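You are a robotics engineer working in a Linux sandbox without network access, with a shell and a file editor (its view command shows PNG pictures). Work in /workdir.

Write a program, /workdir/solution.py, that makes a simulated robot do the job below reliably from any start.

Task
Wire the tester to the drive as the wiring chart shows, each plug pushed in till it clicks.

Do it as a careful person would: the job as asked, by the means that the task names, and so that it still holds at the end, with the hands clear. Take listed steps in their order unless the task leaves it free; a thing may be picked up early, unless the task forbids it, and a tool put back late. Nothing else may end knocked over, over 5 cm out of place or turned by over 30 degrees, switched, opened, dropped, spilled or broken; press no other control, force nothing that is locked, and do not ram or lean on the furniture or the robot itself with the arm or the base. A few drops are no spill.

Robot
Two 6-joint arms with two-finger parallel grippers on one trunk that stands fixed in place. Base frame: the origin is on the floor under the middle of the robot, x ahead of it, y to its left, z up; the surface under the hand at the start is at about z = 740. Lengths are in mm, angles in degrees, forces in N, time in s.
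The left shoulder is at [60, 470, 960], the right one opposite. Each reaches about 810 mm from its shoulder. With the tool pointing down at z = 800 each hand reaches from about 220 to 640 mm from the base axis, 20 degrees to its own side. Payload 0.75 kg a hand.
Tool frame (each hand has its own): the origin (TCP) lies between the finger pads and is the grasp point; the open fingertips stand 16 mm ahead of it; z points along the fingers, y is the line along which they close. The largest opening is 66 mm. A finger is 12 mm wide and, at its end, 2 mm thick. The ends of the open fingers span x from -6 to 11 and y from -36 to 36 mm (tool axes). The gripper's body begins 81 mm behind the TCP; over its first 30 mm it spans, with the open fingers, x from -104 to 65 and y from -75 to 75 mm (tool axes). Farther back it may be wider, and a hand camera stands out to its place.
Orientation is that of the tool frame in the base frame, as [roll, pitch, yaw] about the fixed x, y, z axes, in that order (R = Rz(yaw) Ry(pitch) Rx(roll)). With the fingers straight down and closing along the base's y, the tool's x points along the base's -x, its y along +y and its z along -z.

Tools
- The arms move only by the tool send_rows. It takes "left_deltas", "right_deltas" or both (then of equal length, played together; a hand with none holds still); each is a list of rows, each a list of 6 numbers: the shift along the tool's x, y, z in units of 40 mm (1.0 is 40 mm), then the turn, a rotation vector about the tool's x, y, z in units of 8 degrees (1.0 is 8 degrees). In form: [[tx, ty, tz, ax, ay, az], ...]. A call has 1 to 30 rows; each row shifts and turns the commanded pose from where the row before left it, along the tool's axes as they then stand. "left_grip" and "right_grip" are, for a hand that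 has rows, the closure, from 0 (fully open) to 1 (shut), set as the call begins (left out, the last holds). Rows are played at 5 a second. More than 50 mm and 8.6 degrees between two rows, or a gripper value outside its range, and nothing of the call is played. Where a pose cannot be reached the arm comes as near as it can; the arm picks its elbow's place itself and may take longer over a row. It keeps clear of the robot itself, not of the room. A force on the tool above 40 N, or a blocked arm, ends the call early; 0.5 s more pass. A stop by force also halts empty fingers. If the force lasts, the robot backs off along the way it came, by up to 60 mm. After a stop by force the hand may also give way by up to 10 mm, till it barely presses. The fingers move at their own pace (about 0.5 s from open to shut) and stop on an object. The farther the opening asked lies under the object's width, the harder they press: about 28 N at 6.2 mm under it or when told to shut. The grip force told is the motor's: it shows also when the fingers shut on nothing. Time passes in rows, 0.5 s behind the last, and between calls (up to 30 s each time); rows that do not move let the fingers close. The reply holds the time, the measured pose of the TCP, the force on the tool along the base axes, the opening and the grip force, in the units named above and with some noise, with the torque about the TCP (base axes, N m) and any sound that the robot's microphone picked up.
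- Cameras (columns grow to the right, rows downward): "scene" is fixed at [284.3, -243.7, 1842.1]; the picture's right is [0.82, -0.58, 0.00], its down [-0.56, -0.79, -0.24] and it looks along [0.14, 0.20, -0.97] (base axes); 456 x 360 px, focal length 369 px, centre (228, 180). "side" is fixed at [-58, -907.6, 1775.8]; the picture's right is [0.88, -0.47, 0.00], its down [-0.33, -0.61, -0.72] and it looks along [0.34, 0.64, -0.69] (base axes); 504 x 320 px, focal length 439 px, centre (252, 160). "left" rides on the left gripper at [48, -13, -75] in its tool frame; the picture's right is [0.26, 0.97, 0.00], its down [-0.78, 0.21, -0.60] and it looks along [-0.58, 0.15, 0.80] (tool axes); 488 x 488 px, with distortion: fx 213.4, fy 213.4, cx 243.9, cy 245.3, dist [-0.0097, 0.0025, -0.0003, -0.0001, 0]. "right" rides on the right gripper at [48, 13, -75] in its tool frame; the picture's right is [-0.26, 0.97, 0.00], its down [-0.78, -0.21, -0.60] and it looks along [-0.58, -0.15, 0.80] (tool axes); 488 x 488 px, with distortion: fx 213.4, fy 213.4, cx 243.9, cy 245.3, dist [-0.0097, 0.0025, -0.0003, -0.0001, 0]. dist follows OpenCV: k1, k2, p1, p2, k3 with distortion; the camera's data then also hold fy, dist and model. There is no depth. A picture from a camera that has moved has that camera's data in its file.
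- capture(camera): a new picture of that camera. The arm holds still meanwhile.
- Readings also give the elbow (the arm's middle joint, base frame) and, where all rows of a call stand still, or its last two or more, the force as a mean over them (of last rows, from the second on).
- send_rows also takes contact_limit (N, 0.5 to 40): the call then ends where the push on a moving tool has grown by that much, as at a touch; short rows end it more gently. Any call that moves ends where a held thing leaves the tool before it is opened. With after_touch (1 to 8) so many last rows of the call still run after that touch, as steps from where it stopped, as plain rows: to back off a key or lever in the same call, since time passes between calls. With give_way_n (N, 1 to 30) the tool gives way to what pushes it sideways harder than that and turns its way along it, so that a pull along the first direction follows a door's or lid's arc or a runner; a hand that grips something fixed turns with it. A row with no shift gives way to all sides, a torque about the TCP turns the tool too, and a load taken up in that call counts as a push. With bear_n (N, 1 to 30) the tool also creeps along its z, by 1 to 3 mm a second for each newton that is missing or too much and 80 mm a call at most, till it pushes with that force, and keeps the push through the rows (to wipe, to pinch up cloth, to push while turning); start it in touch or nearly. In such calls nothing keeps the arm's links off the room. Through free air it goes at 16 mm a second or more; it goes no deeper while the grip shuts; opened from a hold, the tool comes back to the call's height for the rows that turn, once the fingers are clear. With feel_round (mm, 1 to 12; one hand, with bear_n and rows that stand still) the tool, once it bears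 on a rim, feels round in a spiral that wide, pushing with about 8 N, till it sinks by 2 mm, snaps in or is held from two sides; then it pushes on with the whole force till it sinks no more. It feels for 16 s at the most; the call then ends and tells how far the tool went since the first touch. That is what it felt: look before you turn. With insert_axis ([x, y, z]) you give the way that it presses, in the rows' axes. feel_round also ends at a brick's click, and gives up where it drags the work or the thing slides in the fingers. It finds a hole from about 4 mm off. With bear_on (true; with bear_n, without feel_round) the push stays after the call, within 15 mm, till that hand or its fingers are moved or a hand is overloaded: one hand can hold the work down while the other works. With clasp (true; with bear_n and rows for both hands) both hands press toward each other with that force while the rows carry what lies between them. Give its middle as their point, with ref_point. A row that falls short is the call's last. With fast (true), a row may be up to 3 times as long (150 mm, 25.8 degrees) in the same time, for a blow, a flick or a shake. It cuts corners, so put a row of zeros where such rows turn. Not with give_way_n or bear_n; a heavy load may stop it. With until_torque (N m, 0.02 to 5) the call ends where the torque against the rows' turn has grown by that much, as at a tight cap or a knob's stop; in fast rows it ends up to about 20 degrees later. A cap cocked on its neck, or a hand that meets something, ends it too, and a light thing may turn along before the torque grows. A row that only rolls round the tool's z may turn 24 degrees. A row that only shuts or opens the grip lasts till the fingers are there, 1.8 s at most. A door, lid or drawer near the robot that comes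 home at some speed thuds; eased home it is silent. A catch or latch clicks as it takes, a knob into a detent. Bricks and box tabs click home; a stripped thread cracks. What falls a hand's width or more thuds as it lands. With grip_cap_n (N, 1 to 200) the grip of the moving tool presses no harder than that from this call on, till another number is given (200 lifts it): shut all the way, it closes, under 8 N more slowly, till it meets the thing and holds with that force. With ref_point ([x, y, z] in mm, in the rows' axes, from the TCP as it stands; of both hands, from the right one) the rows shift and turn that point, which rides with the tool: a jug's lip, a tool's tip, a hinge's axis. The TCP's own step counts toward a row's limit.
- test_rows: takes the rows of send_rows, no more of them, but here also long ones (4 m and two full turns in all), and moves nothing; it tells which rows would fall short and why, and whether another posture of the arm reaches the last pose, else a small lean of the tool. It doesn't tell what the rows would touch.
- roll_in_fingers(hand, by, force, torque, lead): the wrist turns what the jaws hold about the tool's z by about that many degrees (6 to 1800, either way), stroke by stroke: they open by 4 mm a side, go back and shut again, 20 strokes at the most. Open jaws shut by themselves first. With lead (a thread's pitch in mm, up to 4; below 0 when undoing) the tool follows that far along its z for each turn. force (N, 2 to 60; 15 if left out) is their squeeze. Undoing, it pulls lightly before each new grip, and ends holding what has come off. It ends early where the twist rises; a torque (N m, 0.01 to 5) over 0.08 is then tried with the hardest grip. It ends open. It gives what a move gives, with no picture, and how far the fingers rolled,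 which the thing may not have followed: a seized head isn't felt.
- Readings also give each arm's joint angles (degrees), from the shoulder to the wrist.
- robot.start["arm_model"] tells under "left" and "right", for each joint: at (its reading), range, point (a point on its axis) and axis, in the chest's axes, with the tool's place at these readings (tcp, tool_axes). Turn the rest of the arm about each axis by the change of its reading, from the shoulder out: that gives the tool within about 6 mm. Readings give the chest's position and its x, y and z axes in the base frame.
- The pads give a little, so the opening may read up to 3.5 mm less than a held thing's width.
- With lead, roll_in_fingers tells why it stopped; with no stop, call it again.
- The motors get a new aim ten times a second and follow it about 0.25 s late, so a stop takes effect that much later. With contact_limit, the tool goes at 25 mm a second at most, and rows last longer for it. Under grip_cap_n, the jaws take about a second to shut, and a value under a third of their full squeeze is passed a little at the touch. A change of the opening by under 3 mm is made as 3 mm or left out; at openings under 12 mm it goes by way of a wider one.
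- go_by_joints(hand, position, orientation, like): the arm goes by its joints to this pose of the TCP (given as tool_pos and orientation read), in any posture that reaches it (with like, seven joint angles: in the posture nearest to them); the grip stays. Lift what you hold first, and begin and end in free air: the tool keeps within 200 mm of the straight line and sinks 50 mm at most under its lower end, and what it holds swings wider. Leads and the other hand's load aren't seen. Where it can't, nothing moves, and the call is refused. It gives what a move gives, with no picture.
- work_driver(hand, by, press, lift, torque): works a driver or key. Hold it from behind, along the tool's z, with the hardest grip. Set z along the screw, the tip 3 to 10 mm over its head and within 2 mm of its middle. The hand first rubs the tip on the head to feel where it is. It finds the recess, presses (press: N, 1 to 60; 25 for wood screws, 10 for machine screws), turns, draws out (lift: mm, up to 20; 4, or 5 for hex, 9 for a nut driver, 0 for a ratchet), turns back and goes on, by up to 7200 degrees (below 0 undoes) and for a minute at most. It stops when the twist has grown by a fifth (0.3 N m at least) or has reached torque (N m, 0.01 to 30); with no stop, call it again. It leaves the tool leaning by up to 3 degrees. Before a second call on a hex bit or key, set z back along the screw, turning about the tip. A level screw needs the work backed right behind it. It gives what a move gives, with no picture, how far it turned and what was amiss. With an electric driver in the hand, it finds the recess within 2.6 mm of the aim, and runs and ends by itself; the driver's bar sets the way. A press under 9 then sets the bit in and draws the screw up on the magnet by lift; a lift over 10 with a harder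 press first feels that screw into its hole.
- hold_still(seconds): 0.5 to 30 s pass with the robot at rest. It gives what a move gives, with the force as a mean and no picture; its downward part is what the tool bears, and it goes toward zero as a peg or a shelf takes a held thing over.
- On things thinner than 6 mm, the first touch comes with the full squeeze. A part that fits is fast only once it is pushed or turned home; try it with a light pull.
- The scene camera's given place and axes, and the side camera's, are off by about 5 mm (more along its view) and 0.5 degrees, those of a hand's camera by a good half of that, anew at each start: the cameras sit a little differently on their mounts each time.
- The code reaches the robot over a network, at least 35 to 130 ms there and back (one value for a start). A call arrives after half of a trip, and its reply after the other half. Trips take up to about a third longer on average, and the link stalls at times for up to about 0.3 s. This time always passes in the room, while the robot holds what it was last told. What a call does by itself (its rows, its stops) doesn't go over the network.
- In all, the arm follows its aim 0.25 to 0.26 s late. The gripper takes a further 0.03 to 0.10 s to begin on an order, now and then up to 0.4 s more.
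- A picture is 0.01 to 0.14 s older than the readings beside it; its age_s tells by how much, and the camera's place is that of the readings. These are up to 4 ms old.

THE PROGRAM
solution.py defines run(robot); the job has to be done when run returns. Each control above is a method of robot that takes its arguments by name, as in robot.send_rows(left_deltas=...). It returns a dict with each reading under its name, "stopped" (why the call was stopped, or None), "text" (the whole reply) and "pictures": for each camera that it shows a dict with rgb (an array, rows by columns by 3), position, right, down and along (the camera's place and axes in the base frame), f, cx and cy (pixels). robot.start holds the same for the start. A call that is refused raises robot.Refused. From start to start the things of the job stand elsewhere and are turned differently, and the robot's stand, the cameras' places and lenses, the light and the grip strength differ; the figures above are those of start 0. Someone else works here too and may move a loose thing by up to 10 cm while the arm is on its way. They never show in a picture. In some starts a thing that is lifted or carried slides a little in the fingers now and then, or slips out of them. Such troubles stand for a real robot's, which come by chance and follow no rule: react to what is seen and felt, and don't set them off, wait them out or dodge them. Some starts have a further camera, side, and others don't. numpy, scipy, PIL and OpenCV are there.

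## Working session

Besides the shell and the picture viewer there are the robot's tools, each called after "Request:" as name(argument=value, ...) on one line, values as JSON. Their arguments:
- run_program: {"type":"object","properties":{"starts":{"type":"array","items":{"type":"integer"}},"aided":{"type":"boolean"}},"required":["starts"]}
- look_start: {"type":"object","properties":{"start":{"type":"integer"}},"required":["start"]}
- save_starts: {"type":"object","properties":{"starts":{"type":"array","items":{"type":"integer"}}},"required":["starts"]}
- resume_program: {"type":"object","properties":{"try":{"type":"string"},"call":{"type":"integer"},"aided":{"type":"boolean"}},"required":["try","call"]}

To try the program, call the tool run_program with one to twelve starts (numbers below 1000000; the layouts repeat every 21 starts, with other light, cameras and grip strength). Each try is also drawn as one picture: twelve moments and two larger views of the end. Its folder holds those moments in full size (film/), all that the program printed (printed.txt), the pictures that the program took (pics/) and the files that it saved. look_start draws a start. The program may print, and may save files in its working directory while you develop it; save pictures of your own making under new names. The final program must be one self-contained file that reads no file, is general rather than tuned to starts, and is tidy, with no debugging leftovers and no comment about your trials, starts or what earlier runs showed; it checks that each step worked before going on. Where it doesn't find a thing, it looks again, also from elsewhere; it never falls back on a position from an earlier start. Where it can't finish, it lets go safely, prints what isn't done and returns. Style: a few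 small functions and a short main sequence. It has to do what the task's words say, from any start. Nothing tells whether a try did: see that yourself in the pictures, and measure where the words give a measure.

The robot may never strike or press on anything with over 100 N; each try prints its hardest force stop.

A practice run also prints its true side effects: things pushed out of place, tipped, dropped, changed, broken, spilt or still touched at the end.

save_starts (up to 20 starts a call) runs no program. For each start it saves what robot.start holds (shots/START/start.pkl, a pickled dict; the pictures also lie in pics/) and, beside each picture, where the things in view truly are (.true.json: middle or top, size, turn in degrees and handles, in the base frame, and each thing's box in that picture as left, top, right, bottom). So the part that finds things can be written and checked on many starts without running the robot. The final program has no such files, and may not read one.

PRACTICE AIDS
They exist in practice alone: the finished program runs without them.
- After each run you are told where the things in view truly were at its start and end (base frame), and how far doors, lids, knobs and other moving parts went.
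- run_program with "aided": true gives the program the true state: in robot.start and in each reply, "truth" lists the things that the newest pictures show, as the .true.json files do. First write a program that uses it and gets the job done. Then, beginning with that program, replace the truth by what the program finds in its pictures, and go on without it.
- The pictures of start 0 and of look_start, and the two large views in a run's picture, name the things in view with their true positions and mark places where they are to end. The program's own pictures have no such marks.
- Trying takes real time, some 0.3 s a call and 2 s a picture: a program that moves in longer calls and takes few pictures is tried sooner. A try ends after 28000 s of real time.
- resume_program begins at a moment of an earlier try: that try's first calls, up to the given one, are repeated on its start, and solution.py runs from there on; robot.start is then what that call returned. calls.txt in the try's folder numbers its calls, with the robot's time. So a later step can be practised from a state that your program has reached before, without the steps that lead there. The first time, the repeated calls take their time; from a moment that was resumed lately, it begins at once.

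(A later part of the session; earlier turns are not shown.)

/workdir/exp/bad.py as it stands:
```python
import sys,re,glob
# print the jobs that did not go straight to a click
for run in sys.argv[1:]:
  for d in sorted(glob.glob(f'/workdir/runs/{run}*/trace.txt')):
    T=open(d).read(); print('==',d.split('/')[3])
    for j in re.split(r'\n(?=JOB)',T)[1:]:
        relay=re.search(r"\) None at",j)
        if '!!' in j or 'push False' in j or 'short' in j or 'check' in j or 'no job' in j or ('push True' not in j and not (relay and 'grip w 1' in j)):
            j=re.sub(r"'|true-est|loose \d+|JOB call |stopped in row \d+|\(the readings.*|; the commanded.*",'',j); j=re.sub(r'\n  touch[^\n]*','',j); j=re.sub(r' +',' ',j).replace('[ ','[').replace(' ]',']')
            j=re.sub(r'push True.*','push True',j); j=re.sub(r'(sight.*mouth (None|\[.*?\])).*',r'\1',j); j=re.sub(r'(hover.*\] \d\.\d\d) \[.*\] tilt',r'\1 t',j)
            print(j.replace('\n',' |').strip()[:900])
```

View /workdir/v/a.png

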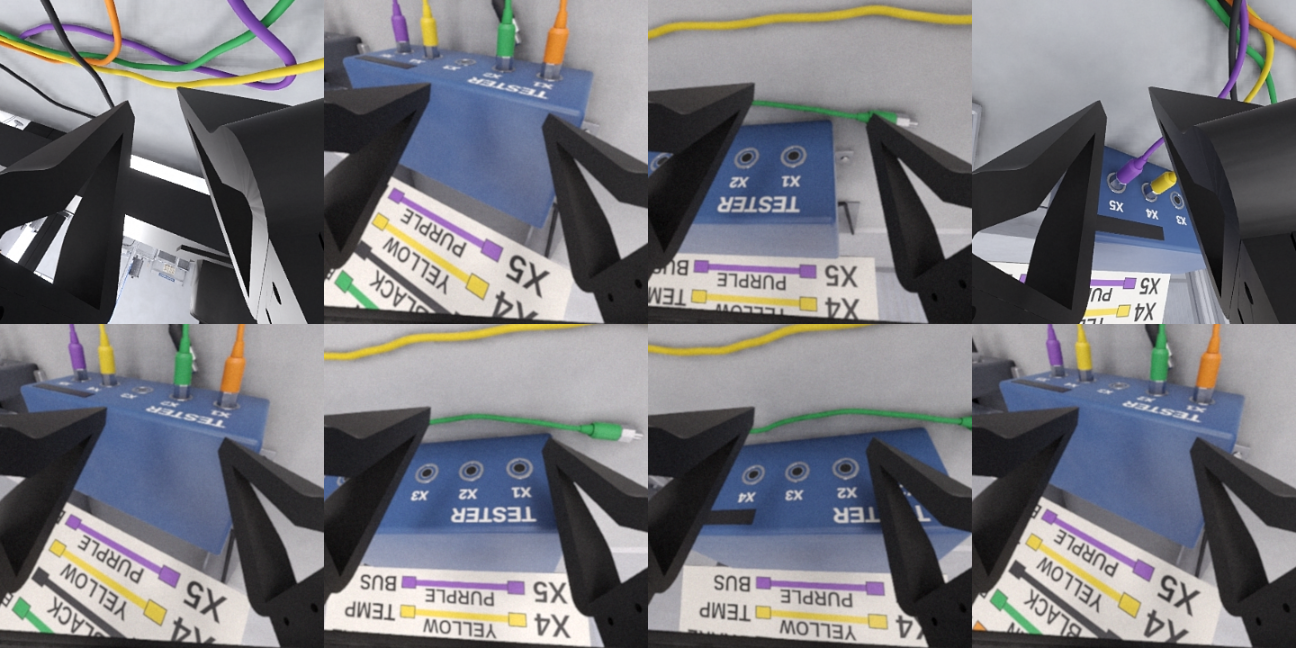

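Request:
run_program(starts=[202,97,118,84,85,86,87,88,89,92,95,102], aided=true)

```text
start 202: the program ran to its end; ended at 1180 s after 625 calls; force stops 0; side effects: none; picture: runs/031_start202/film.png
truly, at the start (base frame, mm): black lead middle [223.0, -153.0, 743.0]; black plug middle [231.0, 155.0, 747.0], turned 180.0 degrees; black plug middle [215.0, -460.0, 747.0], turned 179.0 degrees; purple lead middle [353.0, -217.0, 743.0]; purple plug middle [296.0, 85.0, 747.0], turned -163.0 degrees; purple plug middle [404.0, -521.0, 747.0], turned 10.0 degrees; orange lead middle [303.0, -43.0, 743.0]; orange plug middle [273.0, 263.0, 747.0], turned -174.0 degrees; orange plug middle [333.0, -349.0, 747.0], turned 5.0 degrees; yellow lead middle [376.0, -38.0, 744.0]; yellow plug middle [419.0, 263.0, 747.0], turned 176.0 degrees; yellow plug middle [246.0, -304.0, 747.0], turned -49.0 degrees; green lead middle [460.0, -116.0, 743.0]; green plug middle [496.0, 188.0, 747.0], turned 166.0 degrees; green plug middle [426.0, -421.0, 747.0], turned -8.0 degrees
truly, at the end (base frame, mm): black lead middle [325.0, -98.0, 759.0]; black plug middle [477.0, 20.0, 784.0], turned -89.0 degrees; black plug middle [477.0, -236.0, 784.0], turned -92.0 degrees; purple lead middle [371.0, -212.0, 756.0]; purple plug middle [477.0, -64.0, 785.0], turned 87.0 degrees; purple plug middle [477.0, -320.0, 785.0], turned 123.0 degrees; orange lead middle [350.0, -74.0, 757.0]; orange plug middle [477.0, 104.0, 785.0], turned -75.0 degrees; orange plug middle [477.0, -278.0, 785.0], turned 172.0 degrees; yellow lead middle [366.0, -183.0, 765.0]; yellow plug middle [477.0, -22.0, 786.0], turned -102.0 degrees; yellow plug middle [477.0, -404.0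, 785.0], turned -88.0 degrees; green lead middle [369.0, -155.0, 756.0]; green plug middle [477.0, 62.0, 785.0], turned 90.0 degrees; green plug middle [477.0, -362.0, 785.0], turned 90.0 degrees
filled 10 jobs 10 pushes 11 ok 10 events 0 real 1818

start 97: the program ran to its end; ended at 1285 s after 674 calls; force stops 0; side effects: none; picture: runs/031_start97/film.png
truly, at the start (base frame, mm): black lead middle [223.0, -153.0, 743.0]; black plug middle [231.0, 155.0, 747.0], turned 180.0 degrees; black plug middle [215.0, -460.0, 747.0], turned 179.0 degrees; purple lead middle [353.0, -217.0, 743.0]; purple plug middle [296.0, 85.0, 747.0], turned -163.0 degrees; purple plug middle [404.0, -521.0, 747.0], turned 10.0 degrees; orange lead middle [303.0, -43.0, 743.0]; orange plug middle [273.0, 263.0, 747.0], turned -174.0 degrees; orange plug middle [333.0, -350.0, 747.0], turned 5.0 degrees; yellow lead middle [376.0, -38.0, 744.0]; yellow plug middle [419.0, 263.0, 747.0], turned 176.0 degrees; yellow plug middle [246.0, -304.0, 747.0], turned -49.0 degrees; green lead middle [460.0, -116.0, 743.0]; green plug middle [497.0, 188.0, 747.0], turned 166.0 degrees; green plug middle [426.0, -421.0, 747.0], turned -8.0 degrees
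truly, at the end (base frame, mm): black lead middle [325.0, -98.0, 759.0]; black plug middle [477.0, 20.0, 784.0], turned -86.0 degrees; black plug middle [477.0, -236.0, 785.0], turned -89.0 degrees; purple lead middle [369.0, -205.0, 758.0]; purple plug middle [477.0, -65.0, 786.0], turned 100.0 degrees; purple plug middle [477.0, -320.0, 785.0], turned 124.0 degrees; orange lead middle [360.0, -75.0, 757.0]; orange plug middle [477.0, 104.0, 784.0], turned -92.0 degrees; orange plug middle [477.0, -278.0, 785.0], turned 137.0 degrees; yellow lead middle [408.0, -170.0, 763.0]; yellow plug middle [477.0, -22.0, 785.0], turned 88.0 degrees; yellow plug middle [477.0, -404.0, 785.0], turned -90.0 degrees; green lead middle [366.0, -147.0, 756.0]; green plug middle [477.0, 62.0, 784.0], turned 85.0 degrees; green plug middle [477.0, -362.0, 785.0], turned 92.0 degrees
filled 10 jobs 11 pushes 13 ok 10 events 0 real 2132

start 118: the program ran to its end; ended at 1368 s after 725 calls; force stops 1, the hardest at 40 N; side effects: none; picture: runs/031_start118/film.png
truly, at the start (base frame, mm): black lead middle [223.0, -153.0, 743.0]; black plug middle [231.0, 155.0, 747.0], turned 180.0 degrees; black plug middle [215.0, -460.0, 747.0], turned 179.0 degrees; purple lead middle [353.0, -217.0, 743.0]; purple plug middle [296.0, 85.0, 747.0], turned -163.0 degrees; purple plug middle [404.0, -521.0, 747.0], turned 10.0 degrees; orange lead middle [303.0, -43.0, 743.0]; orange plug middle [273.0, 263.0, 747.0], turned -174.0 degrees; orange plug middle [333.0, -349.0, 747.0], turned 5.0 degrees; yellow lead middle [376.0, -38.0, 744.0]; yellow plug middle [419.0, 263.0, 747.0], turned 176.0 degrees; yellow plug middle [246.0, -304.0, 747.0], turned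 -49.0 degrees; green lead middle [460.0, -116.0, 743.0]; green plug middle [496.0, 188.0, 747.0], turned 166.0 degrees; green plug middle [426.0, -421.0, 747.0], turned -8.0 degrees
truly, at the end (base frame, mm): black lead middle [330.0, -91.0, 762.0]; black plug middle [477.0, 20.0, 785.0], turned -90.0 degrees; black plug middle [477.0, -236.0, 784.0], turned -90.0 degrees; purple lead middle [366.0, -207.0, 757.0]; purple plug middle [477.0, -64.0, 786.0], turned 104.0 degrees; purple plug middle [477.0, -320.0, 785.0], turned 82.0 degrees; orange lead middle [363.0, -70.0, 763.0]; orange plug middle [477.0, 104.0, 785.0], turned -90.0 degrees; orange plug middle [477.0, -278.0, 785.0], turned 106.0 degrees; yellow lead middle [373.0, -175.0, 763.0]; yellow plug middle [477.0, -22.0, 785.0], turned -82.0 degrees; yellow plug middle [477.0, -404.0, 785.0], turned -84.0 degrees; green lead middle [367.0, -154.0, 757.0]; green plug middle [477.0, 62.0, 785.0], turned 90.0 degrees; green plug middle [477.0, -362.0, 785.0], turned 91.0 degrees
filled 10 jobs 12 pushes 12 ok 10 events 2 real 2105

start 84: the program ran to its end; ended at 1155 s after 608 calls; force stops 0; side effects: none; picture: runs/031_start84/film.png
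truly, at the start (base frame, mm): black lead middle [236.0, 20.0, 743.0]; black plug middle [239.0, 327.0, 747.0], turned -180.0 degrees; black plug middle [233.0, -288.0, 747.0], turned 180.0 degrees; purple lead middle [356.0, -129.0, 743.0]; purple plug middle [363.0, 178.0, 747.0], turned 179.0 degrees; purple plug middle [350.0, -437.0, 747.0], turned -2.0 degrees; orange lead middle [398.0, -108.0, 743.0]; orange plug middle [398.0, 200.0, 747.0], turned -180.0 degrees; orange plug middle [398.0, -415.0, 747.0], turned 0.0 degrees; yellow lead middle [451.0, -27.0, 743.0]; yellow plug middle [461.0, 280.0, 747.0], turned 179.0 degrees; yellow plug middle [441.0, -334.0, 747.0], turned -2.0 degrees; green lead middle [480.0, -101.0, 743.0]; green plug middle [490.0, 207.0, 747.0], turned 179.0 degrees; green plug middle [470.0, -408.0, 747.0], turned -2.0 degrees
truly, at the end (base frame, mm): black lead middle [375.0, -8.0, 760.0]; black plug middle [527.0, 120.0, 785.0], turned -89.0 degrees; black plug middle [527.0, -136.0, 785.0], turned -90.0 degrees; purple lead middle [379.0, -76.0, 759.0]; purple plug middle [527.0, 36.0, 785.0], turned -86.0 degrees; purple plug middle [527.0, -220.0, 786.0], turned 74.0 degrees; orange lead middle [429.0, -16.0, 757.0]; orange plug middle [527.0, 204.0, 785.0], turned 31.0 degrees; orange plug middle [527.0, -178.0, 785.0], turned -76.0 degrees; yellow lead middle [407.0, -90.0, 760.0]; yellow plug middle [527.0, 78.0, 785.0], turned -96.0 degrees; yellow plug middle [527.0, -304.0, 785.0], turned 84.0 degrees; green lead middle [453.0, -79.0, 758.0]; green plug middle [527.0, 162.0, 785.0], turned -91.0 degrees; green plug middle [527.0, -262.0, 785.0], turned 74.0 degrees
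filled 10 jobs 10 pushes 10 ok 10 events 1 real 1835

start 85: the program ran to its end; ended at 2665 s after 1407 calls; force stops 0; side effects: none; picture: runs/031_start85/film.png
truly, at the start (base frame, mm): black lead middle [225.0, -228.0, 743.0]; black plug middle [208.0, 79.0, 747.0], turned -176.0 degrees; black plug middle [242.0, -535.0, 747.0], turned -176.0 degrees; purple lead middle [339.0, -109.0, 743.0]; purple plug middle [366.0, 197.0, 747.0], turned 177.0 degrees; purple plug middle [316.0, -416.0, 747.0], turned -5.0 degrees; orange lead middle [373.0, -279.0, 744.0]; orange plug middle [470.0, 3.0, 752.0], turned 136.0 degrees; orange plug middle [355.0, -584.0, 747.0], turned 0.0 degrees; yellow lead middle [402.0, -249.0, 743.0]; yellow plug middle [410.0, 59.0, 747.0], turned 179.0 degrees; yellow plug middle [395.0, -556.0, 747.0], turned -2.0 degrees; green lead middle [471.0, -114.0, 743.0]; green plug middle [471.0, 193.0, 747.0], turned -179.0 degrees; green plug middle [471.0, -422.0, 747.0], turned -1.0 degrees
truly, at the end (base frame, mm): black lead middle [325.0, -164.0, 761.0]; black plug middle [477.0, -30.0, 785.0], turned -90.0 degrees; black plug middle [478.0, -286.0, 785.0], turned -90.0 degrees; purple lead middle [338.0, -204.0, 758.0]; purple plug middle [477.0, -113.0, 785.0], turned -91.0 degrees; purple plug middle [477.0, -370.0, 785.0], turned 95.0 degrees; orange lead middle [369.0, -156.0, 755.0]; orange plug middle [476.0, 55.0, 784.0], turned -87.0 degrees; orange plug middle [477.0, -328.0, 785.0], turned 96.0 degrees; yellow lead middle [389.0, -243.0, 750.0]; yellow plug middle [419.0, 55.0, 748.0], turned -4.0 degrees; yellow plug middle [477.0, -454.0, 785.0], turned 53.0 degrees; green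 lead middle [398.0, -187.0, 757.0]; green plug middle [477.0, 12.0, 786.0], turned -97.0 degrees; green plug middle [477.0, -412.0, 785.0], turned 91.0 degrees
Not done: socket 4 from the left on the tester has no plug.
filled 9 jobs 40 pushes 9 ok 9 events 0 real 2964

start 86: the program ran to its end; ended at 1130 s after 606 calls; force stops 0; side effects: none; picture: runs/031_start86/film.png
truly, at the start (base frame, mm): black lead middle [300.0, 140.0, 743.0]; black plug middle [311.0, 447.0, 747.0], turned 179.0 degrees; black plug middle [288.0, -168.0, 747.0], turned 178.0 degrees; purple lead middle [430.0, -90.0, 744.0]; purple plug middle [463.0, 214.0, 747.0], turned -176.0 degrees; purple plug middle [394.0, -395.0, 747.0], turned 1.0 degrees; orange lead middle [421.0, 3.0, 745.0]; orange plug middle [373.0, 303.0, 747.0], turned -176.0 degrees; orange plug middle [525.0, -284.0, 748.0], turned -76.0 degrees; yellow lead middle [433.0, 24.0, 743.0]; yellow plug middle [408.0, 329.0, 747.0], turned -174.0 degrees; yellow plug middle [458.0, -282.0, 747.0], turned 3.0 degrees; green lead middle [512.0, -63.0, 743.0]; green plug middle [517.0, 244.0, 747.0], turned 180.0 degrees; green plug middle [507.0, -371.0, 747.0], turned -2.0 degrees
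truly, at the end (base frame, mm): black lead middle [392.0, 83.0, 759.0]; black plug middle [527.0, 170.0, 785.0], turned -88.0 degrees; black plug middle [527.0, -86.0, 785.0], turned -92.0 degrees; purple lead middle [439.0, -73.0, 761.0]; purple plug middle [527.0, 86.0, 785.0], turned 84.0 degrees; purple plug middle [527.0, -170.0, 785.0], turned -91.0 degrees; orange lead middle [406.0, 55.0, 757.0]; orange plug middle [527.0, 254.0, 785.0], turned -92.0 degrees; orange plug middle [527.0, -128.0, 785.0], turned 91.0 degrees; yellow lead middle [429.0, -43.0, 758.0]; yellow plug middle [527.0, 128.0, 785.0], turned -90.0 degrees; yellow plug middle [527.0, -254.0, 785.0], turned 98.0 degrees; green lead middle [436.0, -13.0, 755.0]; green plug middle [528.0, 212.0, 785.0], turned 89.0 degrees; green plug middle [527.0, -212.0, 785.0], turned 91.0 degrees
filled 10 jobs 10 pushes 10 ok 10 events 0 real 1833

start 87: the program ran to its end; ended at 1421 s after 731 calls; force stops 0; side effects: none; picture: runs/031_start87/film.png
truly, at the start (base frame, mm): black lead middle [275.0, -14.0, 743.0]; black plug middle [311.0, 292.0, 747.0], turned 174.0 degrees; black plug middle [238.0, -319.0, 747.0], turned 174.0 degrees; purple lead middle [376.0, -186.0, 744.0]; purple plug middle [328.0, 113.0, 747.0], turned 175.0 degrees; purple plug middle [435.0, -486.0, 747.0], turned 10.0 degrees; orange lead middle [345.0, -120.0, 743.0]; orange plug middle [389.0, 185.0, 747.0], turned 178.0 degrees; orange plug middle [296.0, -424.0, 747.0], turned -9.0 degrees; yellow lead middle [517.0, -160.0, 744.0]; yellow plug middle [430.0, 126.0, 748.0], turned -140.0 degrees; yellow plug middle [563.0, -462.0, 747.0], turned 15.0 degrees; green lead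 middle [475.0, -68.0, 743.0]; green plug middle [449.0, 237.0, 747.0], turned -174.0 degrees; green plug middle [503.0, -374.0, 747.0], turned 5.0 degrees
truly, at the end (base frame, mm): black lead middle [378.0, -39.0, 759.0]; black plug middle [527.0, 70.0, 785.0], turned 81.0 degrees; black plug middle [527.0, -186.0, 785.0], turned -85.0 degrees; purple lead middle [398.0, -151.0, 759.0]; purple plug middle [527.0, -14.0, 785.0], turned -90.0 degrees; purple plug middle [527.0, -270.0, 785.0], turned 118.0 degrees; orange lead middle [406.0, -53.0, 757.0]; orange plug middle [527.0, 154.0, 785.0], turned 130.0 degrees; orange plug middle [527.0, -228.0, 785.0], turned -89.0 degrees; yellow lead middle [416.0, -168.0, 759.0]; yellow plug middle [527.0, 28.0, 785.0], turned 92.0 degrees; yellow plug middle [526.0, -354.0, 785.0], turned -90.0 degrees; green lead middle [414.0, -105.0, 757.0]; green plug middle [527.0, 112.0, 785.0], turned -84.0 degrees; green plug middle [527.0, -312.0, 786.0], turned 82.0 degrees
filled 10 jobs 13 pushes 11 ok 10 events 1 real 2228

start 88: the program ran to its end; ended at 1125 s after 601 calls; force stops 0; side effects: none; picture: runs/031_start88/film.png
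truly, at the start (base frame, mm): black lead middle [247.0, -114.0, 743.0]; black plug middle [290.0, 190.0, 747.0], turned 173.0 degrees; black plug middle [203.0, -419.0, 747.0], turned 172.0 degrees; purple lead middle [314.0, -85.0, 743.0]; purple plug middle [334.0, 222.0, 747.0], turned 177.0 degrees; purple plug middle [294.0, -392.0, 747.0], turned -4.0 degrees; orange lead middle [328.0, -228.0, 743.0]; orange plug middle [343.0, 79.0, 747.0], turned 178.0 degrees; orange plug middle [312.0, -535.0, 747.0], turned -3.0 degrees; yellow lead middle [398.0, -190.0, 743.0]; yellow plug middle [390.0, 118.0, 747.0], turned -178.0 degrees; yellow plug middle [406.0, -497.0, 747.0], turned 1.0 degrees; green lead middle [470.0, -126.0, 743.0]; green plug middle [470.0, 182.0, 747.0], turned -180.0 degrees; green plug middle [469.0, -433.0, 747.0], turned -1.0 degrees
truly, at the end (base frame, mm): black lead middle [329.0, -138.0, 759.0]; black plug middle [477.0, -30.0, 785.0], turned -87.0 degrees; black plug middle [477.0, -286.0, 785.0], turned -90.0 degrees; purple lead middle [350.0, -200.0, 759.0]; purple plug middle [477.0, -114.0, 785.0], turned 90.0 degrees; purple plug middle [477.0, -370.0, 784.0], turned 100.0 degrees; orange lead middle [364.0, -154.0, 756.0]; orange plug middle [477.0, 54.0, 785.0], turned -88.0 degrees; orange plug middle [477.0, -328.0, 784.0], turned -103.0 degrees; yellow lead middle [380.0, -248.0, 757.0]; yellow plug middle [477.0, -72.0, 785.0], turned 89.0 degrees; yellow plug middle [477.0, -454.0, 785.0], turned 90.0 degrees; green lead middle [371.0, -201.0, 756.0]; green plug middle [477.0, 12.0, 785.0], turned -15.0 degrees; green plug middle [477.0, -412.0, 784.0], turned 93.0 degrees
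filled 10 jobs 10 pushes 10 ok 10 events 0 real 1774

start 89: the program ran to its end; ended at 1170 s after 607 calls; force stops 0; side effects: none; picture: runs/031_start89/film.png
truly, at the start (base frame, mm): black lead middle [298.0, -12.0, 743.0]; black plug middle [281.0, 295.0, 747.0], turned -176.0 degrees; black plug middle [316.0, -319.0, 747.0], turned -176.0 degrees; purple lead middle [371.0, -59.0, 744.0]; purple plug middle [413.0, 238.0, 747.0], turned -168.0 degrees; purple plug middle [347.0, -362.0, 747.0], turned -1.0 degrees; orange lead middle [369.0, -187.0, 743.0]; orange plug middle [385.0, 113.0, 748.0], turned 171.0 degrees; orange plug middle [360.0, -491.0, 747.0], turned -3.0 degrees; yellow lead middle [396.0, -36.0, 744.0]; yellow plug middle [363.0, 267.0, 747.0], turned -176.0 degrees; yellow plug middle [423.0, -341.0, 747.0], turned 6.0 degrees; green lead middle [522.0, -114.0, 743.0]; green plug middle [533.0, 194.0, 747.0], turned 178.0 degrees; green plug middle [511.0, -421.0, 747.0], turned -3.0 degrees
truly, at the end (base frame, mm): black lead middle [387.0, -72.0, 759.0]; black plug middle [527.0, 20.0, 785.0], turned -86.0 degrees; black plug middle [527.0, -236.0, 785.0], turned -66.0 degrees; purple lead middle [418.0, -128.0, 759.0]; purple plug middle [527.0, -63.0, 785.0], turned -94.0 degrees; purple plug middle [527.0, -320.0, 785.0], turned 86.0 degrees; orange lead middle [413.0, -109.0, 756.0]; orange plug middle [527.0, 104.0, 785.0], turned 81.0 degrees; orange plug middle [527.0, -278.0, 785.0], turned -89.0 degrees; yellow lead middle [421.0, -192.0, 757.0]; yellow plug middle [527.0, -22.0, 785.0], turned -90.0 degrees; yellow plug middle [527.0, -404.0, 786.0], turned -81.0 degrees; green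 lead middle [454.0, -186.0, 763.0]; green plug middle [527.0, 61.0, 785.0], turned 90.0 degrees; green plug middle [527.0, -361.0, 784.0], turned 94.0 degrees
filled 10 jobs 10 pushes 10 ok 10 events 1 real 1899

start 92: the program ran to its end; ended at 1220 s after 644 calls; force stops 0; side effects: none; picture: runs/031_start92/film.png
truly, at the start (base frame, mm): black lead middle [216.0, -161.0, 743.0]; black plug middle [206.0, 146.0, 747.0], turned -177.0 degrees; black plug middle [226.0, -469.0, 747.0], turned -178.0 degrees; purple lead middle [335.0, -128.0, 745.0]; purple plug middle [319.0, 173.0, 747.0], turned -7.0 degrees; purple plug middle [318.0, -426.0, 747.0], turned 166.0 degrees; orange lead middle [319.0, -190.0, 743.0]; orange plug middle [358.0, 115.0, 747.0], turned 179.0 degrees; orange plug middle [274.0, -495.0, 747.0], turned -8.0 degrees; yellow lead middle [395.0, -100.0, 743.0]; yellow plug middle [400.0, 207.0, 747.0], turned 180.0 degrees; yellow plug middle [391.0, -407.0, 748.0], turned -92.0 degrees; green lead middle [416.0, -223.0, 743.0]; green plug middle [464.0, 81.0, 747.0], turned 172.0 degrees; green plug middle [369.0, -527.0, 747.0], turned -10.0 degrees
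truly, at the end (base frame, mm): black lead middle [325.0, -155.0, 759.0]; black plug middle [477.0, -30.0, 785.0], turned -88.0 degrees; black plug middle [477.0, -286.0, 785.0], turned -89.0 degrees; purple lead middle [348.0, -201.0, 761.0]; purple plug middle [477.0, -114.0, 785.0], turned -90.0 degrees; purple plug middle [477.0, -370.0, 785.0], turned -89.0 degrees; orange lead middle [359.0, -152.0, 758.0]; orange plug middle [477.0, 54.0, 785.0], turned -86.0 degrees; orange plug middle [477.0, -328.0, 785.0], turned -82.0 degrees; yellow lead middle [375.0, -239.0, 758.0]; yellow plug middle [477.0, -72.0, 785.0], turned 91.0 degrees; yellow plug middle [477.0, -454.0, 785.0], turned 85.0 degrees; green lead middle [381.0, -205.0, 756.0]; green plug middle [477.0, 12.0, 785.0], turned 92.0 degrees; green plug middle [477.0, -412.0, 786.0], turned -24.0 degrees
filled 10 jobs 11 pushes 10 ok 10 events 0 real 1897

start 95: the program ran to its end; ended at 1238 s after 639 calls; force stops 0; side effects: none; picture: runs/031_start95/film.png
truly, at the start (base frame, mm): black lead middle [241.0, -93.0, 744.0]; black plug middle [207.0, 212.0, 747.0], turned -173.0 degrees; black plug middle [281.0, -399.0, 748.0], turned -86.0 degrees; purple lead middle [404.0, -320.0, 743.0]; purple plug middle [365.0, -15.0, 747.0], turned -172.0 degrees; purple plug middle [444.0, -625.0, 747.0], turned 7.0 degrees; orange lead middle [292.0, -171.0, 743.0]; orange plug middle [343.0, 130.0, 747.0], turned 170.0 degrees; orange plug middle [232.0, -467.0, 747.0], turned 179.0 degrees; yellow lead middle [469.0, -89.0, 743.0]; yellow plug middle [465.0, 218.0, 747.0], turned -179.0 degrees; yellow plug middle [467.0, -397.0, 747.0], turned -2.0 degrees;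 green lead middle [455.0, -230.0, 743.0]; green plug middle [453.0, 78.0, 747.0], turned -179.0 degrees; green plug middle [458.0, -538.0, 747.0], turned 0.0 degrees
truly, at the end (base frame, mm): black lead middle [327.0, -145.0, 758.0]; black plug middle [477.0, -30.0, 785.0], turned -90.0 degrees; black plug middle [477.0, -286.0, 785.0], turned -133.0 degrees; purple lead middle [402.0, -299.0, 759.0]; purple plug middle [477.0, -114.0, 785.0], turned -97.0 degrees; purple plug middle [477.0, -370.0, 785.0], turned -93.0 degrees; orange lead middle [352.0, -141.0, 757.0]; orange plug middle [477.0, 54.0, 785.0], turned -90.0 degrees; orange plug middle [477.0, -328.0, 784.0], turned -92.0 degrees; yellow lead middle [404.0, -231.0, 757.0]; yellow plug middle [477.0, -72.0, 784.0], turned -83.0 degrees; yellow plug middle [477.0, -454.0, 785.0], turned 91.0 degrees; green lead middle [399.0, -217.0, 757.0]; green plug middle [477.0, 12.0, 785.0], turned -90.0 degrees; green plug middle [477.0, -412.0, 785.0], turned 95.0 degrees
filled 10 jobs 11 pushes 10 ok 10 events 1 real 1950

start 102: the program ran to its end; ended at 3878 s after 2275 calls; force stops 0; side effects: none; picture: runs/031_start102/film.png
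truly, at the start (base frame, mm): black lead middle [235.0, -83.0, 744.0]; black plug middle [203.0, 219.0, 747.0], turned -177.0 degrees; black plug middle [243.0, -378.0, 748.0], turned -117.0 degrees; purple lead middle [268.0, -136.0, 743.0]; purple plug middle [280.0, 167.0, 747.0], turned -9.0 degrees; purple plug middle [196.0, -423.0, 747.0], turned -34.0 degrees; orange lead middle [405.0, -50.0, 743.0]; orange plug middle [459.0, 251.0, 747.0], turned 171.0 degrees; orange plug middle [351.0, -350.0, 747.0], turned -177.0 degrees; yellow lead middle [384.0, -74.0, 744.0]; yellow plug middle [360.0, 232.0, 747.0], turned -176.0 degrees; yellow plug middle [403.0, -381.0, 747.0], turned -1.0 degrees; green lead middle [461.0, -148.0, 743.0]; green plug middle [482.0, 157.0, 747.0], turned 168.0 degrees; green plug middle [470.0, -455.0, 747.0], turned 1.0 degrees
truly, at the end (base frame, mm): black lead middle [328.0, -90.0, 758.0]; black plug middle [477.0, 20.0, 785.0], turned -26.0 degrees; black plug middle [477.0, -236.0, 784.0], turned -98.0 degrees; purple lead middle [322.0, -220.0, 757.0]; purple plug middle [477.0, -64.0, 784.0], turned -87.0 degrees; purple plug middle [322.0, -378.0, 748.0], turned -125.0 degrees; orange lead middle [375.0, -87.0, 769.0]; orange plug middle [476.0, 103.0, 785.0], turned -93.0 degrees; orange plug middle [477.0, -278.0, 784.0], turned -149.0 degrees; yellow lead middle [428.0, -196.0, 767.0]; yellow plug middle [477.0, -22.0, 785.0], turned 90.0 degrees; yellow plug middle [477.0, -404.0, 785.0], turned 95.0 degrees; green lead middle [402.0, -146.0, 756.0]; green plug middle [477.0, 62.0, 785.0], turned 89.0 degrees; green plug middle [477.0, -363.0, 785.0], turned 90.0 degrees
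Not done: socket 3 from the left on the drive has no plug.
filled 9 jobs 40 pushes 38 ok 9 events 10 real 4271
```

```bash
cd /workdir && ./build final && cmp solution.py old/final030.py && echo same && wc -l src/* && python3 exp/bad.py 031_start85 031_start102 | cut -c1-330 | head -70
```

```text
1191 solution.py
same
  242 src/a_core.py
   62 src/b_calib.py
  102 src/c_sockets.py
   80 src/d_chart.py
   98 src/e_survey.py
  206 src/f_plugs.py
  163 src/g_plan.py
  254 src/h_work.py
 1207 total
== 031_start85
358 yellow s3 cost 1.9 (right, 20, -12) (right, 20, 0) at [413.1 46. 747.3] [94.9 -0.]  | hover [-1.5 1.3 0.] h7.4 [95.2 -0.] 0.99 t 90 | hover [-0.8 2. -1.] h6.4 [95.1 0.3] 0.99 t 90 | short [3.9 2. 14.6] | short [0.3 1.5 11.4] | short [1.7 0.9 16.5]
395 yellow s3 cost 3.1 (right, 20, -12) (right, 20, 0) at [412.7 47.9 747.3] [94.8 -0.]  | hover [-1.2 -0.3 0.] h7.4 [95. -0.] 0.99 t 90 | hover [-0.4 0.6 -1.2] h6.2 [95.5 -0.5] 0.99 t 90 | short [2.2 3.6 10.] | short [1.6 1.8 12.7] | short [-2.3 2. 15.5]
722 yellow s3 cost 7.7 (right, 6, -24) (right, 6, 0) at [412.5 46.5 747.3] [94.4 -0.]  | hover [-1.8 1.3 0.] h7.4 [94.6 -0.] 0.90 t 90 | hover [-0.6 1.9 -1.2] h6.2 [95. -0.6] 0.92 t 90 | short [3.4 2.5 17.2] | short [2.9 0.8 13.3] | short [-3.9 4.5 9.4]
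760 yellow s3 cost 0.0 None None at [414.2 45.6 747.3] [95.5 -0.]  | lead 0 inf None None
785 yellow s3 cost 8.5 (right, 13, -24) (right, 13, 0) at [413.2 49.1 747.3] [94.8 -0.]  | hover [-1.3 -0.6 0.] h7.4 [94.8 -0.] 0.91 t 90 | hover [-0.9 -0.6 -0.5] h6.9 [94.6 0.4] 0.90 t 90 | short [3.1 2.5 14.4] | short [1.3 0.7 3.7] | short [0.2 1.4 9.2]
827 yellow s3 cost 20.3 (right, 0, -36) None at [415. 49.5 747.3] [91.4 -0.]  | hover [-1.9 -1.2 0.] h7.4 [92.5 -0.] 0.91 t 90 | hover [-0.9 -0.8 -0.9] h6.5 [93.5 -0.3] 0.97 t 90 | short [1.8 2. 14.8] | short [1. 1. 9.4] | short [-0.7 2.8 7.]
868 yellow s3 cost 25.0 None None at [419.7 47.4 747.3] [90.8 -0.]  | lead 0 inf None None
891 yellow s3 cost 0.0 None None at [420.3 45.6 747.3] [90.9 -0.]  | lead 0 inf None None
916 yellow s3 cost 25.0 None None at [419.8 47.7 747.3] [90.2 -0.]  | lead 0 inf None None
941 yellow s3 cost 25.0 None None at [420. 49.3 747.3] [88.9 -0.]  | lead 0 inf None None
966 yellow s3 cost 25.0 None None at [419.7 47.3 747.3] [91. -0.]  | lead 0 inf None None
989 yellow s3 cost 0.0 None None at [420.2 45.7 747.3] [91.4 -0.]  | lead 0 inf None None
1014 yellow s3 cost 25.0 None None at [419.9 48.6 747.3] [90.6 -0.]  | lead 0 inf None None
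1039 yellow s3 cost 25.0 None None at [419.7 49.6 747.3] [91.5 -0.]  | lead 0 inf None None
1064 yellow s3 cost 25.0 None None at [419.6 47.5 747.3] [90.7 -0.]  | lead 0 inf None None
1087 yellow s3 cost 0.0 None None at [420.3 46. 747.3] [90.8 -0.]  | lead 0 inf None None
1112 yellow s3 cost 25.0 None None at [419.5 48.7 747.3] [90.8 -0.]  | lead 0 inf None None
1137 yellow s3 cost 25.0 None None at [419.8 47.9 747.3] [90.2 -0.]  | lead 0 inf None None
1162 yellow s3 cost 25.0 None None at [419.5 47.6 747.3] [90.7 -0.]  | lead 0 inf None None
1185 yellow s3 cost 0.0 None None at [420. 46.2 747.3] [91.1 -0.]  | lead 0 inf None None
1210 yellow s3 cost 25.0 None None at [419.5 48. 747.3] [90.3 -0.]  | lead 0 inf None None
1235 yellow s3 cost 25.0 None None at [419.5 49.8 747.3] [91.8 -0.]  | lead 0 inf None None
1260 yellow s3 cost 25.0 None None at [419.6 47.5 747.3] [90.7 -0.]  | lead 0 inf None None
1283 yellow s3 cost 0.0 None None at [419.9 46. 747.3] [91. -0.]  | lead 0 inf None None
1308 yellow s3 cost 25.0 None None at [419.8 48.9 747.3] [90.7 -0.]  | lead 0 inf None None
1333 yellow s3 cost 25.0 None None at [420. 47.8 747.3] [90.8 -0.]  | lead 0 inf None None
1358 yellow s3 cost 25.0 None None at [419.7 47.4 747.3] [90.5 -0.]  | lead 0 inf None None
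1381 yellow s3 cost 0.0 None None at [420.1 45.3 747.3] [91.5 -0.]  | lead 0 inf None None
1406 yellow s3 cost 25.0 None None at [419.7 48.1 747.3] [90.4 -0.]  | lead 0 inf None None |
== 031_start102
309 green s8 cost 6.2 (right, 13, 24) (right, 13, 0) at [462.9 -445.9 750.9] [-90.8 -0.]  | hover [-0.4 -0.8 0.] h7.4 [-91.6 -0.] 0.97 t 90 | hover [0.2 -1.4 -0.9] h6.5 [-91.1 0.2] 0.79 t 90 | grip w 13.5 32.6 hold [0.5 14.7 13.3] y-2.5 err [2. -0.4 1.4] | !! rise 17.8 | sight hold [1. -0.4 -2.1] y1.2 0.97 mouth [0. 0.2 -0.3]
351 green s8 cost 2.4 (right, 6, 0) (right, 6, 0) at [354. -316. 750.9] [-20. -0.]  | hover [0.4 -0.6 0.] h7.4 [-19.6 -0.] 0.99 t 90 | hover [1.3 -0.2 -2.] h5.4 [-19.9 -0.8] 0.99 t 90 | grip w 13.5 33.1 hold [-0.5 9.6 6.1] y0.2 err [-0.5 -0.1 -0.5] | !! rise -3.3 | sight hold [-0.2 0.2 0.6] y0.5 0.97 mouth [0. 0.1 -0.5] | push T
458 purple s4 cost 3.2 (left, 28, 0) (left, 28, -12) at [276.1 160.2 750.9] [81.9 -0.]  | hover [1.2 -1.4 0.] h7.4 [82.1 -0.] 0.99 t 90 | hover [0.3 0.1 -1.5] h5.9 [81.9 -0.6] 0.98 t 90 | grip w 13.5 32.8 hold [-0.7 12.1 27.9] y-0.6 err [-0.6 -0.4 -0.6] | sight hold [-0.8 0.2 -1.4] y0.5 0.95 mouth [-0. -0. 0.] | push False 4:0.5
575 purple s7 cost 11.3 (right, 20, -24) None at [193.5 -415.9 750.9] [-121.5 -0.]  | hover [1.7 -3.3 0.] h7.4 [-122.6 -0.] 0.99 t 90 | hover [-0.5 -3.4 -2.1] h5.3 [-122.1 -0.3] 0.96 t 90 | grip w 13.5 32.7 hold [1.4 14.2 20.3] y1.2 err [-2. -0.7 -0.1] | check 8 filled True there True [-3.1 1.1 -0.] [0.83]
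613 purple s7 cost 2.3 (right, 6, 0) (right, 6, 0) at [312.7 -277.7 750.9] [39.6 -0.]  | hover [-1.4 0.8 0.] h7.4 [39.3 -0.] 0.99 t 90 | hover [-1.4 1.8 -2.1] h5.3 [39. -0.6] 0.99 t 90 | grip w 13.5 33.2 hold [1.1 10.6 5.9] y0.5 err [1.1 0.3 0.8] | sight hold [0.1 -0.2 -0.3] y0.5 0.98 mouth None | push False [10.2 -0.2 0.4] [-18
682 purple s7 cost 2.4 (right, 13, -12) (right, 13, 0) at [353.8 -378.3 750.9] [-16. -0.]  | hover [0.4 -0.5 0.] h7.4 [-15.8 -0.] 0.99 t 91 | hover [1.3 -0.2 -2.] h5.4 [-16.2 -1.2] 0.99 t 91 | grip w 13.5 33.0 hold [0.3 12.7 13.1] y-0.6 err [0.4 0.6 0.2] | sight hold [-0.4 -0.1 -0.6] y0.4 0.98 mouth [0. 0.1 -0.2] | push False 4:
742 purple s7 cost 2.4 (right, 6, 0) (right, 6, 0) at [330.9 -277.3 750.9] [28.5 -0.]  | hover [-0.2 0.2 0.] h7.4 [29.7 -0.] 0.99 t 95 | hover [-0. 0.7 -1.4] h6.0 [27.6 -3.7] 0.99 t 95 | grip w 13.5 32.9 hold [-1.4 9.7 5.8] y-0.1 err [-1.2 -0.5 -0.5] | sight hold [0. -0.2 -0.3] y0.3 0.98 mouth [0. 0.2 -0.8] | push False 4:2.4 6:
803 purple s7 cost 3.7 (right, 13, -24) (right, 13, 0) at [273.8 -373.1 750.9] [-28.6 -0.]  | hover [0.1 1.4 0.] h7.4 [-29.6 -0.] 0.99 t 91 | hover [0.2 -0.4 -1.7] h5.7 [-28.7 -0.9] 0.99 t 91 | grip w 13.5 33.2 hold [0.5 15.2 13.] y-2.8 err [1.7 2.4 -0.2] | sight hold [-1.7 0.2 -0.8] y0.4 0.97 mouth [0. 0.3 -0.3] | push False 4:
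901 black s2 cost 1.4 (left, 20, 0) (left, 20, 0) at [360.2 85.9 750.9] [22.7 -0.]  | hover [-0.4 -0.9 0.] h7.4 [23.3 -0.] 0.91 t 90 | hover [0.9 -1.3 -1.6] h5.8 [23.1 -0.4] 0.80 t 90 | grip w 13.5 33.1 hold [0.6 10.7 19.9] y2.7 err [1.7 -2.1 -0.4] | sight hold [0.2 -0.2 -0.4] y0.4 0.73 mouth [0. 0. -0.2] | push True | check 8 f
952 purple s7 cost 3.5 (right, 6, 0) (right, 6, 0) at [345.7 -275.6 750.9] [-12.9 -0.]  | hover [-0.7 -0.3 0.] h7.4 [-13.5 -0.] 0.85 t 91 | hover [-0.4 0.1 -1.1] h6.3 [-13.6 -0.5] 0.78 t 91 | grip w 13.5 32.5 hold [-2. 8.8 5.8] y0.9 err [-2. -0.4 -1.4] | sight hold [0.2 -0.1 -0.1] y0.5 0.97 mouth [-0. -0.1 -0.5] | push False 4:3
1012 purple s7 cost 2.7 (right, 13, -12) (right, 13, 0) at [267.7 -257.7 750.9] [-46.2 -0.]  | hover [0.7 0.4 0.] h7.4 [-46.4 -0.] 0.89 t 90 | hover [0.3 -1. -1.6] h5.8 [-45.8 -0.6] 0.89 t 90 | short [1.2 2.2 6.8] | short [-0.5 0.4 6.1] | !! call 1024 (right hand): the held thing left the tool | short [1.2 2.4 6.2] | check 8 fil
1054 purple s7 cost 2.6 (right, 13, -12) (right, 13, 0) at [263.7 -265.4 750.9] [-45.9 -0.]  | hover [-0.1 0.7 0.] h7.4 [-46.4 -0.] 0.89 t 90 | hover [-0.4 -0.4 -1.4] h6.0 [-45.4 -0.6] 0.88 t 90 | short [1.2 1.2 6.] | grip w 8.5 32.9 hold [2.9 10.6 13.4] y1.3 err [1.3 -3.2 -0.8]
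1095 purple s7 cost 4.6 (right, 6, 0) (right, 6, 0) at [276.5 -277.1 750.9] [-50.1 -0.]  | hover [0.2 -0.3 0.] h7.4 [-50.5 -0.] 0.88 t 91 | hover [0.3 0.5 0.7] h8.1 [-50.7 1.6] 0.85 t 91 | wide 16.8 | grip w 15.8 32.9 hold [-0.7 11.6 5.8] y-0.5 err [-0.1 0.9 1.6]
1136 purple s7 cost 4.1 (right, 6, 0) (right, 6, 0) at [278.3 -276.9 750.9] [-40.3 -0.]  | hover [3.5 -2.3 0.] h7.4 [-43.3 -0.] 0.84 t 91 | hover [3.7 -3.2 -0.5] h6.9 [-42.5 -1.5] 0.86 t 91 | grip w 13.5 32.8 hold [-3.4 11.3 5.9] y-0.4 err [-2.4 2.6 0.8] | sight hold [-1.9 -0. -0.6] y0.7 0.86 mouth [0. 0.2 -0.5] | push False 4:1
1245 purple s7 cost 4.7 (right, 6, 0) (right, 6, 0) at [316.4 -375.5 750.9] [-26. -0.]  | hover [0.1 -1.4 0.] h7.4 [-24.9 -0.] 0.99 t 91 | hover [1.2 -1.1 -2.1] h5.3 [-25.5 -1.7] 0.99 t 91 | grip w 13.5 32.5 hold [-2.7 10.3 6.] y1.2 err [-3. 0.2 -0.] | sight hold [0.5 -0.1 -0.5] y0.4 0.98 mouth [0. 0.1 -0.6] | push False 4:3.2 6
1303 purple s7 cost 3.7 (right, 13, -12) (right, 13, 0) at [351.5 -317.9 750.9] [-14.5 -0.]  | hover [-1.3 0.1 0.] h7.4 [-14.5 -0.] 0.99 t 90 | hover [-0.1 0.4 -2.1] h5.3 [-14.7 -0.7] 0.99 t 90 | short [1.7 1.3 8.5] | grip w 13.5 32.6 hold [0.2 12.2 13.] y-0.1 err [0.3 -0.1 -0.2] | !! rise 18.6 | sight hold [-9.8 1.3 -1.9] y0.5 
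1416 purple s7 cost 3.0 (right, 6, -12) (right, 6, 0) at [355. -333.7 750.9] [-21.6 -0.]  | hover [0.3 -1.3 0.] h7.4 [-21.2 -0.] 0.99 t 90 | hover [1.2 -1.1 -1.8] h5.6 [-21.4 -0.8] 0.99 t 90 | grip w 13.5 33.2 hold [0.7 12.3 5.9] y-1.8 err [1.3 1.6 0.6] | sight hold [-0.9 -0.1 -0.2] y0.4 0.99 mouth [-0. -0. -0.4] | push False 4:
1476 purple s7 cost 2.3 (right, 20, -12) (right, 20, -12) at [359.1 -341.6 750.9] [-22.5 -0.]  | hover [-0.4 0.5 0.] h7.4 [-22.8 -0.] 0.99 t 90 | hover [0.7 0.6 -1.8] h5.6 [-23. -0.4] 0.99 t 90 | grip w 13.5 32.8 hold [1.4 13.5 20.] y-1.3 err [1.7 0.7 0.2] | sight hold [-1.4 0.1 -1.] y0.3 0.97 mouth [0. 0.3 -0.4] | push False 4:
1536 purple s7 cost 2.3 (right, 20, 0) (right, 20, -12) at [354.2 -286.9 750.9] [-16.1 -0.]  | hover [0. -0.5 0.] h7.4 [-16. -0.] 0.99 t 90 | hover [0.9 -0.1 -1.5] h5.9 [-16.1 -0.4] 0.99 t 90 | grip w 13.5 32.9 hold [-1.3 11.4 20.] y1.1 err [-1.5 -0.8 -0.4] | sight hold [-2. 0.5 -0.6] y0.3 0.97 mouth [0. 0.2 -0.3] | push False 4
1594 purple s7 cost 0.0 None None at [360.3 -329.9 750.9] [-23.5 -0.]  | follow [360.1 -330.2 750.9] 0.99 True 15 | lead 165 4.129416244030649 (right, 0) [294.2 -301.4 746.] | drawn True 2.5
1632 purple s7 cost 2.3 (right, 20, -12) (right, 20, -12) at [353.4 -319.9 750.9] [-26.9 -0.]  | hover [0.3 -1.3 0.] h7.4 [-26.1 -0.] 0.99 t 91 | hover [1.4 -1.2 -1.8] h5.6 [-26.5 -1.1] 0.99 t 91 | grip w 13.5 33.2 hold [-0.9 13.9 19.7] y2.2 err [-1.8 -1.4 0.5] | sight hold [-0.6 0.1 -0.8] y0.5 0.98 mouth [0. 0.4 0.1] | push Fal
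1693 purple s7 cost 3.7 (right, 28, -12) (right, 28, -12) at [356.9 -287.7 750.9] [-6.5 -0.]  | hover [-1.3 0.2 0.] h7.4 [-6.8 -0.] 0.99 t 90 | hover [-0.5 0.5 -1.3] h6.1 [-7. -0.4] 0.98 t 90 | grip w 13.5 33.3 hold [0.1 14.6 28.1] y-0.2 err [0.1 0.2 0.] | sight hold [-1.1 0.7 0.2] y0.2 0.98 mouth [0. 0.5 -0.2] | push False 4:5.
1753 purple s7 cost 0.0 None None at [354.9 -292.2 750.9] [-4.3 -0.]  | follow [355.4 -291.7 750.9] 0.99 True 17 | lead 182 3.2321503232459348 (right, 0) [360.4 -251.6 746.] | drawn True 3.0
1790 purple s7 cost 0.0 None None at [358.1 -285.2 750.9] [-23. -0.]  | follow [358. -285.8 750.9] 0.98 True 15 | lead 141 4.240731193880743 (right, 0) [275.2 -247.3 746.] | drawn True 3.2
1828 purple s7 cost 0.0 None None at [343.8 -271. 750.9] [-19.6 -0.]  | follow [343.7 -271.7 750.9] 0.98 True 15 | lead 115 3.968254097061025 (right, 0) [276.5 -246. 746.] | drawn True 2.8
1866 purple s7 cost 2.2 (right, 13, 0) (right, 13, 0) at [342.9 -264.7 750.9] [-13.1 -0.]  | hover [-0.1 0.3 0.] h7.4 [-14. -0.] 0.99 t 91 | hover [0.9 0.8 -1.8] h5.6 [-14.6 -1.7] 0.99 t 91 | grip w 13.5 33.0 hold [1.7 10.1 13.1] y-1.3 err [2. 0.8 0.] | sight hold [-0.5 0. -0.4] y0.4 0.98 mouth [0. 0.1 -0.4] | push False 4:3.2 6
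1926 purple s7 cost 4.2 (right, 13, -24) (right, 13, 0) at [272.4 -315. 750.9] [-32.5 -0.]  | hover [0.3 0.1 0.] h7.4 [-33. -0.] 0.99 t 91 | hover [0.2 -1.7 -1.7] h5.7 [-31.7 -1.2] 0.99 t 91 | grip w 13.5 33.4 hold [-0.7 13.7 12.9] y0.8 err [-1. -0.6 -0.3] | sight hold [0.6 0. -0.3] y0.6 0.98 mouth [0. 0.1 -0.3] | push False 4:3
1985 purple s7 cost 1.8 (right, 13, -12) (right, 13, 0) at [275.1 -373.6 750.9] [-39.7 -0.]  | hover [-0.2 0.2 0.] h7.4 [-39.9 -0.] 0.99 t 91 | hover [-0.2 -1.2 -1.4] h6.0 [-38.7 -1.3] 0.99 t 91 | grip w 13.5 32.9 hold [0.9 13.6 13.] y-3.5 err [2.8 2.3 0.6] | sight hold [-0.7 -0. -0.6] y0.4 0.98 mouth [-0. -0. -0.3] | push False
2045 purple s7 cost 2.6 (right, 6, 0) (right, 6, 0) at [352.6 -377.6 750.9] [-22.6 -0.]  | hover [-0.3 -0.5 0.] h7.4 [-22.3 -0.] 0.99 t 91 | hover [0.7 -0.2 -1.8] h5.6 [-23. -1.7] 0.99 t 91 | grip w 13.5 32.7 hold [-2.1 10.4 5.9] y1.3 err [-2.5 -0.4 0.1] | sight hold [0.2 -0.2 -0.] y0.3 0.98 mouth [0. 0.1 -0.6] | push False 4:3.
2105 purple s7 cost 4.0 (right, 13, -12) (right, 13, 0) at [272.2 -315.7 750.9] [-31.3 -0.]  | hover [-0.8 0.1 0.] h7.4 [-31.6 -0.] 0.99 t 91 | hover [-0.7 -1.3 -1.5] h5.9 [-30.8 -1.2] 0.99 t 91 | grip w 13.5 32.6 hold [-1.8 12.5 12.8] y0.8 err [-2. 0. -0.2] | sight hold [1.7 -0.4 -0.8] y0.6 0.98 mouth [0. 0. -0.4] | push False 
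2166 purple s7 cost 2.5 (right, 13, -12) (right, 13, 0) at [350.8 -261.4 750.9] [-26.9 -0.]  | hover [-0.5 -0.3 0.] h7.4 [-26.8 -0.] 0.99 t 90 | hover [1.1 -0.2 -2.6] h4.8 [-27.4 -2.5] 0.99 t 90 | grip w 0.0 25.0 hold [-1.7 11.9 12.8] y-0.4 err [-1.2 0.8 -1.]
2202 purple s7 cost 0.0 None None at [350.2 -319.5 750.9] [-32.1 -0.]  | follow [351.4 -319.1 750.9] 0.98 True 18 | lead 168 4.121344087241184 (right, 0) [313.2 -225.4 746.] | drawn False 0.2
2239 purple s7 cost 1.8 (right, 13, -12) (right, 13, 0) at [350.5 -318.6 750.9] [-30.6 -0.]  | hover [0.3 -1.4 0.] h7.4 [-30.2 -0.] 0.99 t 91 | hover [1.2 -1.4 -1.8] h5.6 [-30.5 -1.] 0.99 t 91 | grip w 13.5 33.1 hold [1. 12.6 13.5] y-0.2 err [0.8 -0.2 0.3] | sight hold [0.4 -0.1 -0.3] y0.4 0.98 mouth [-0. -0.1 -0.2] | push False
```

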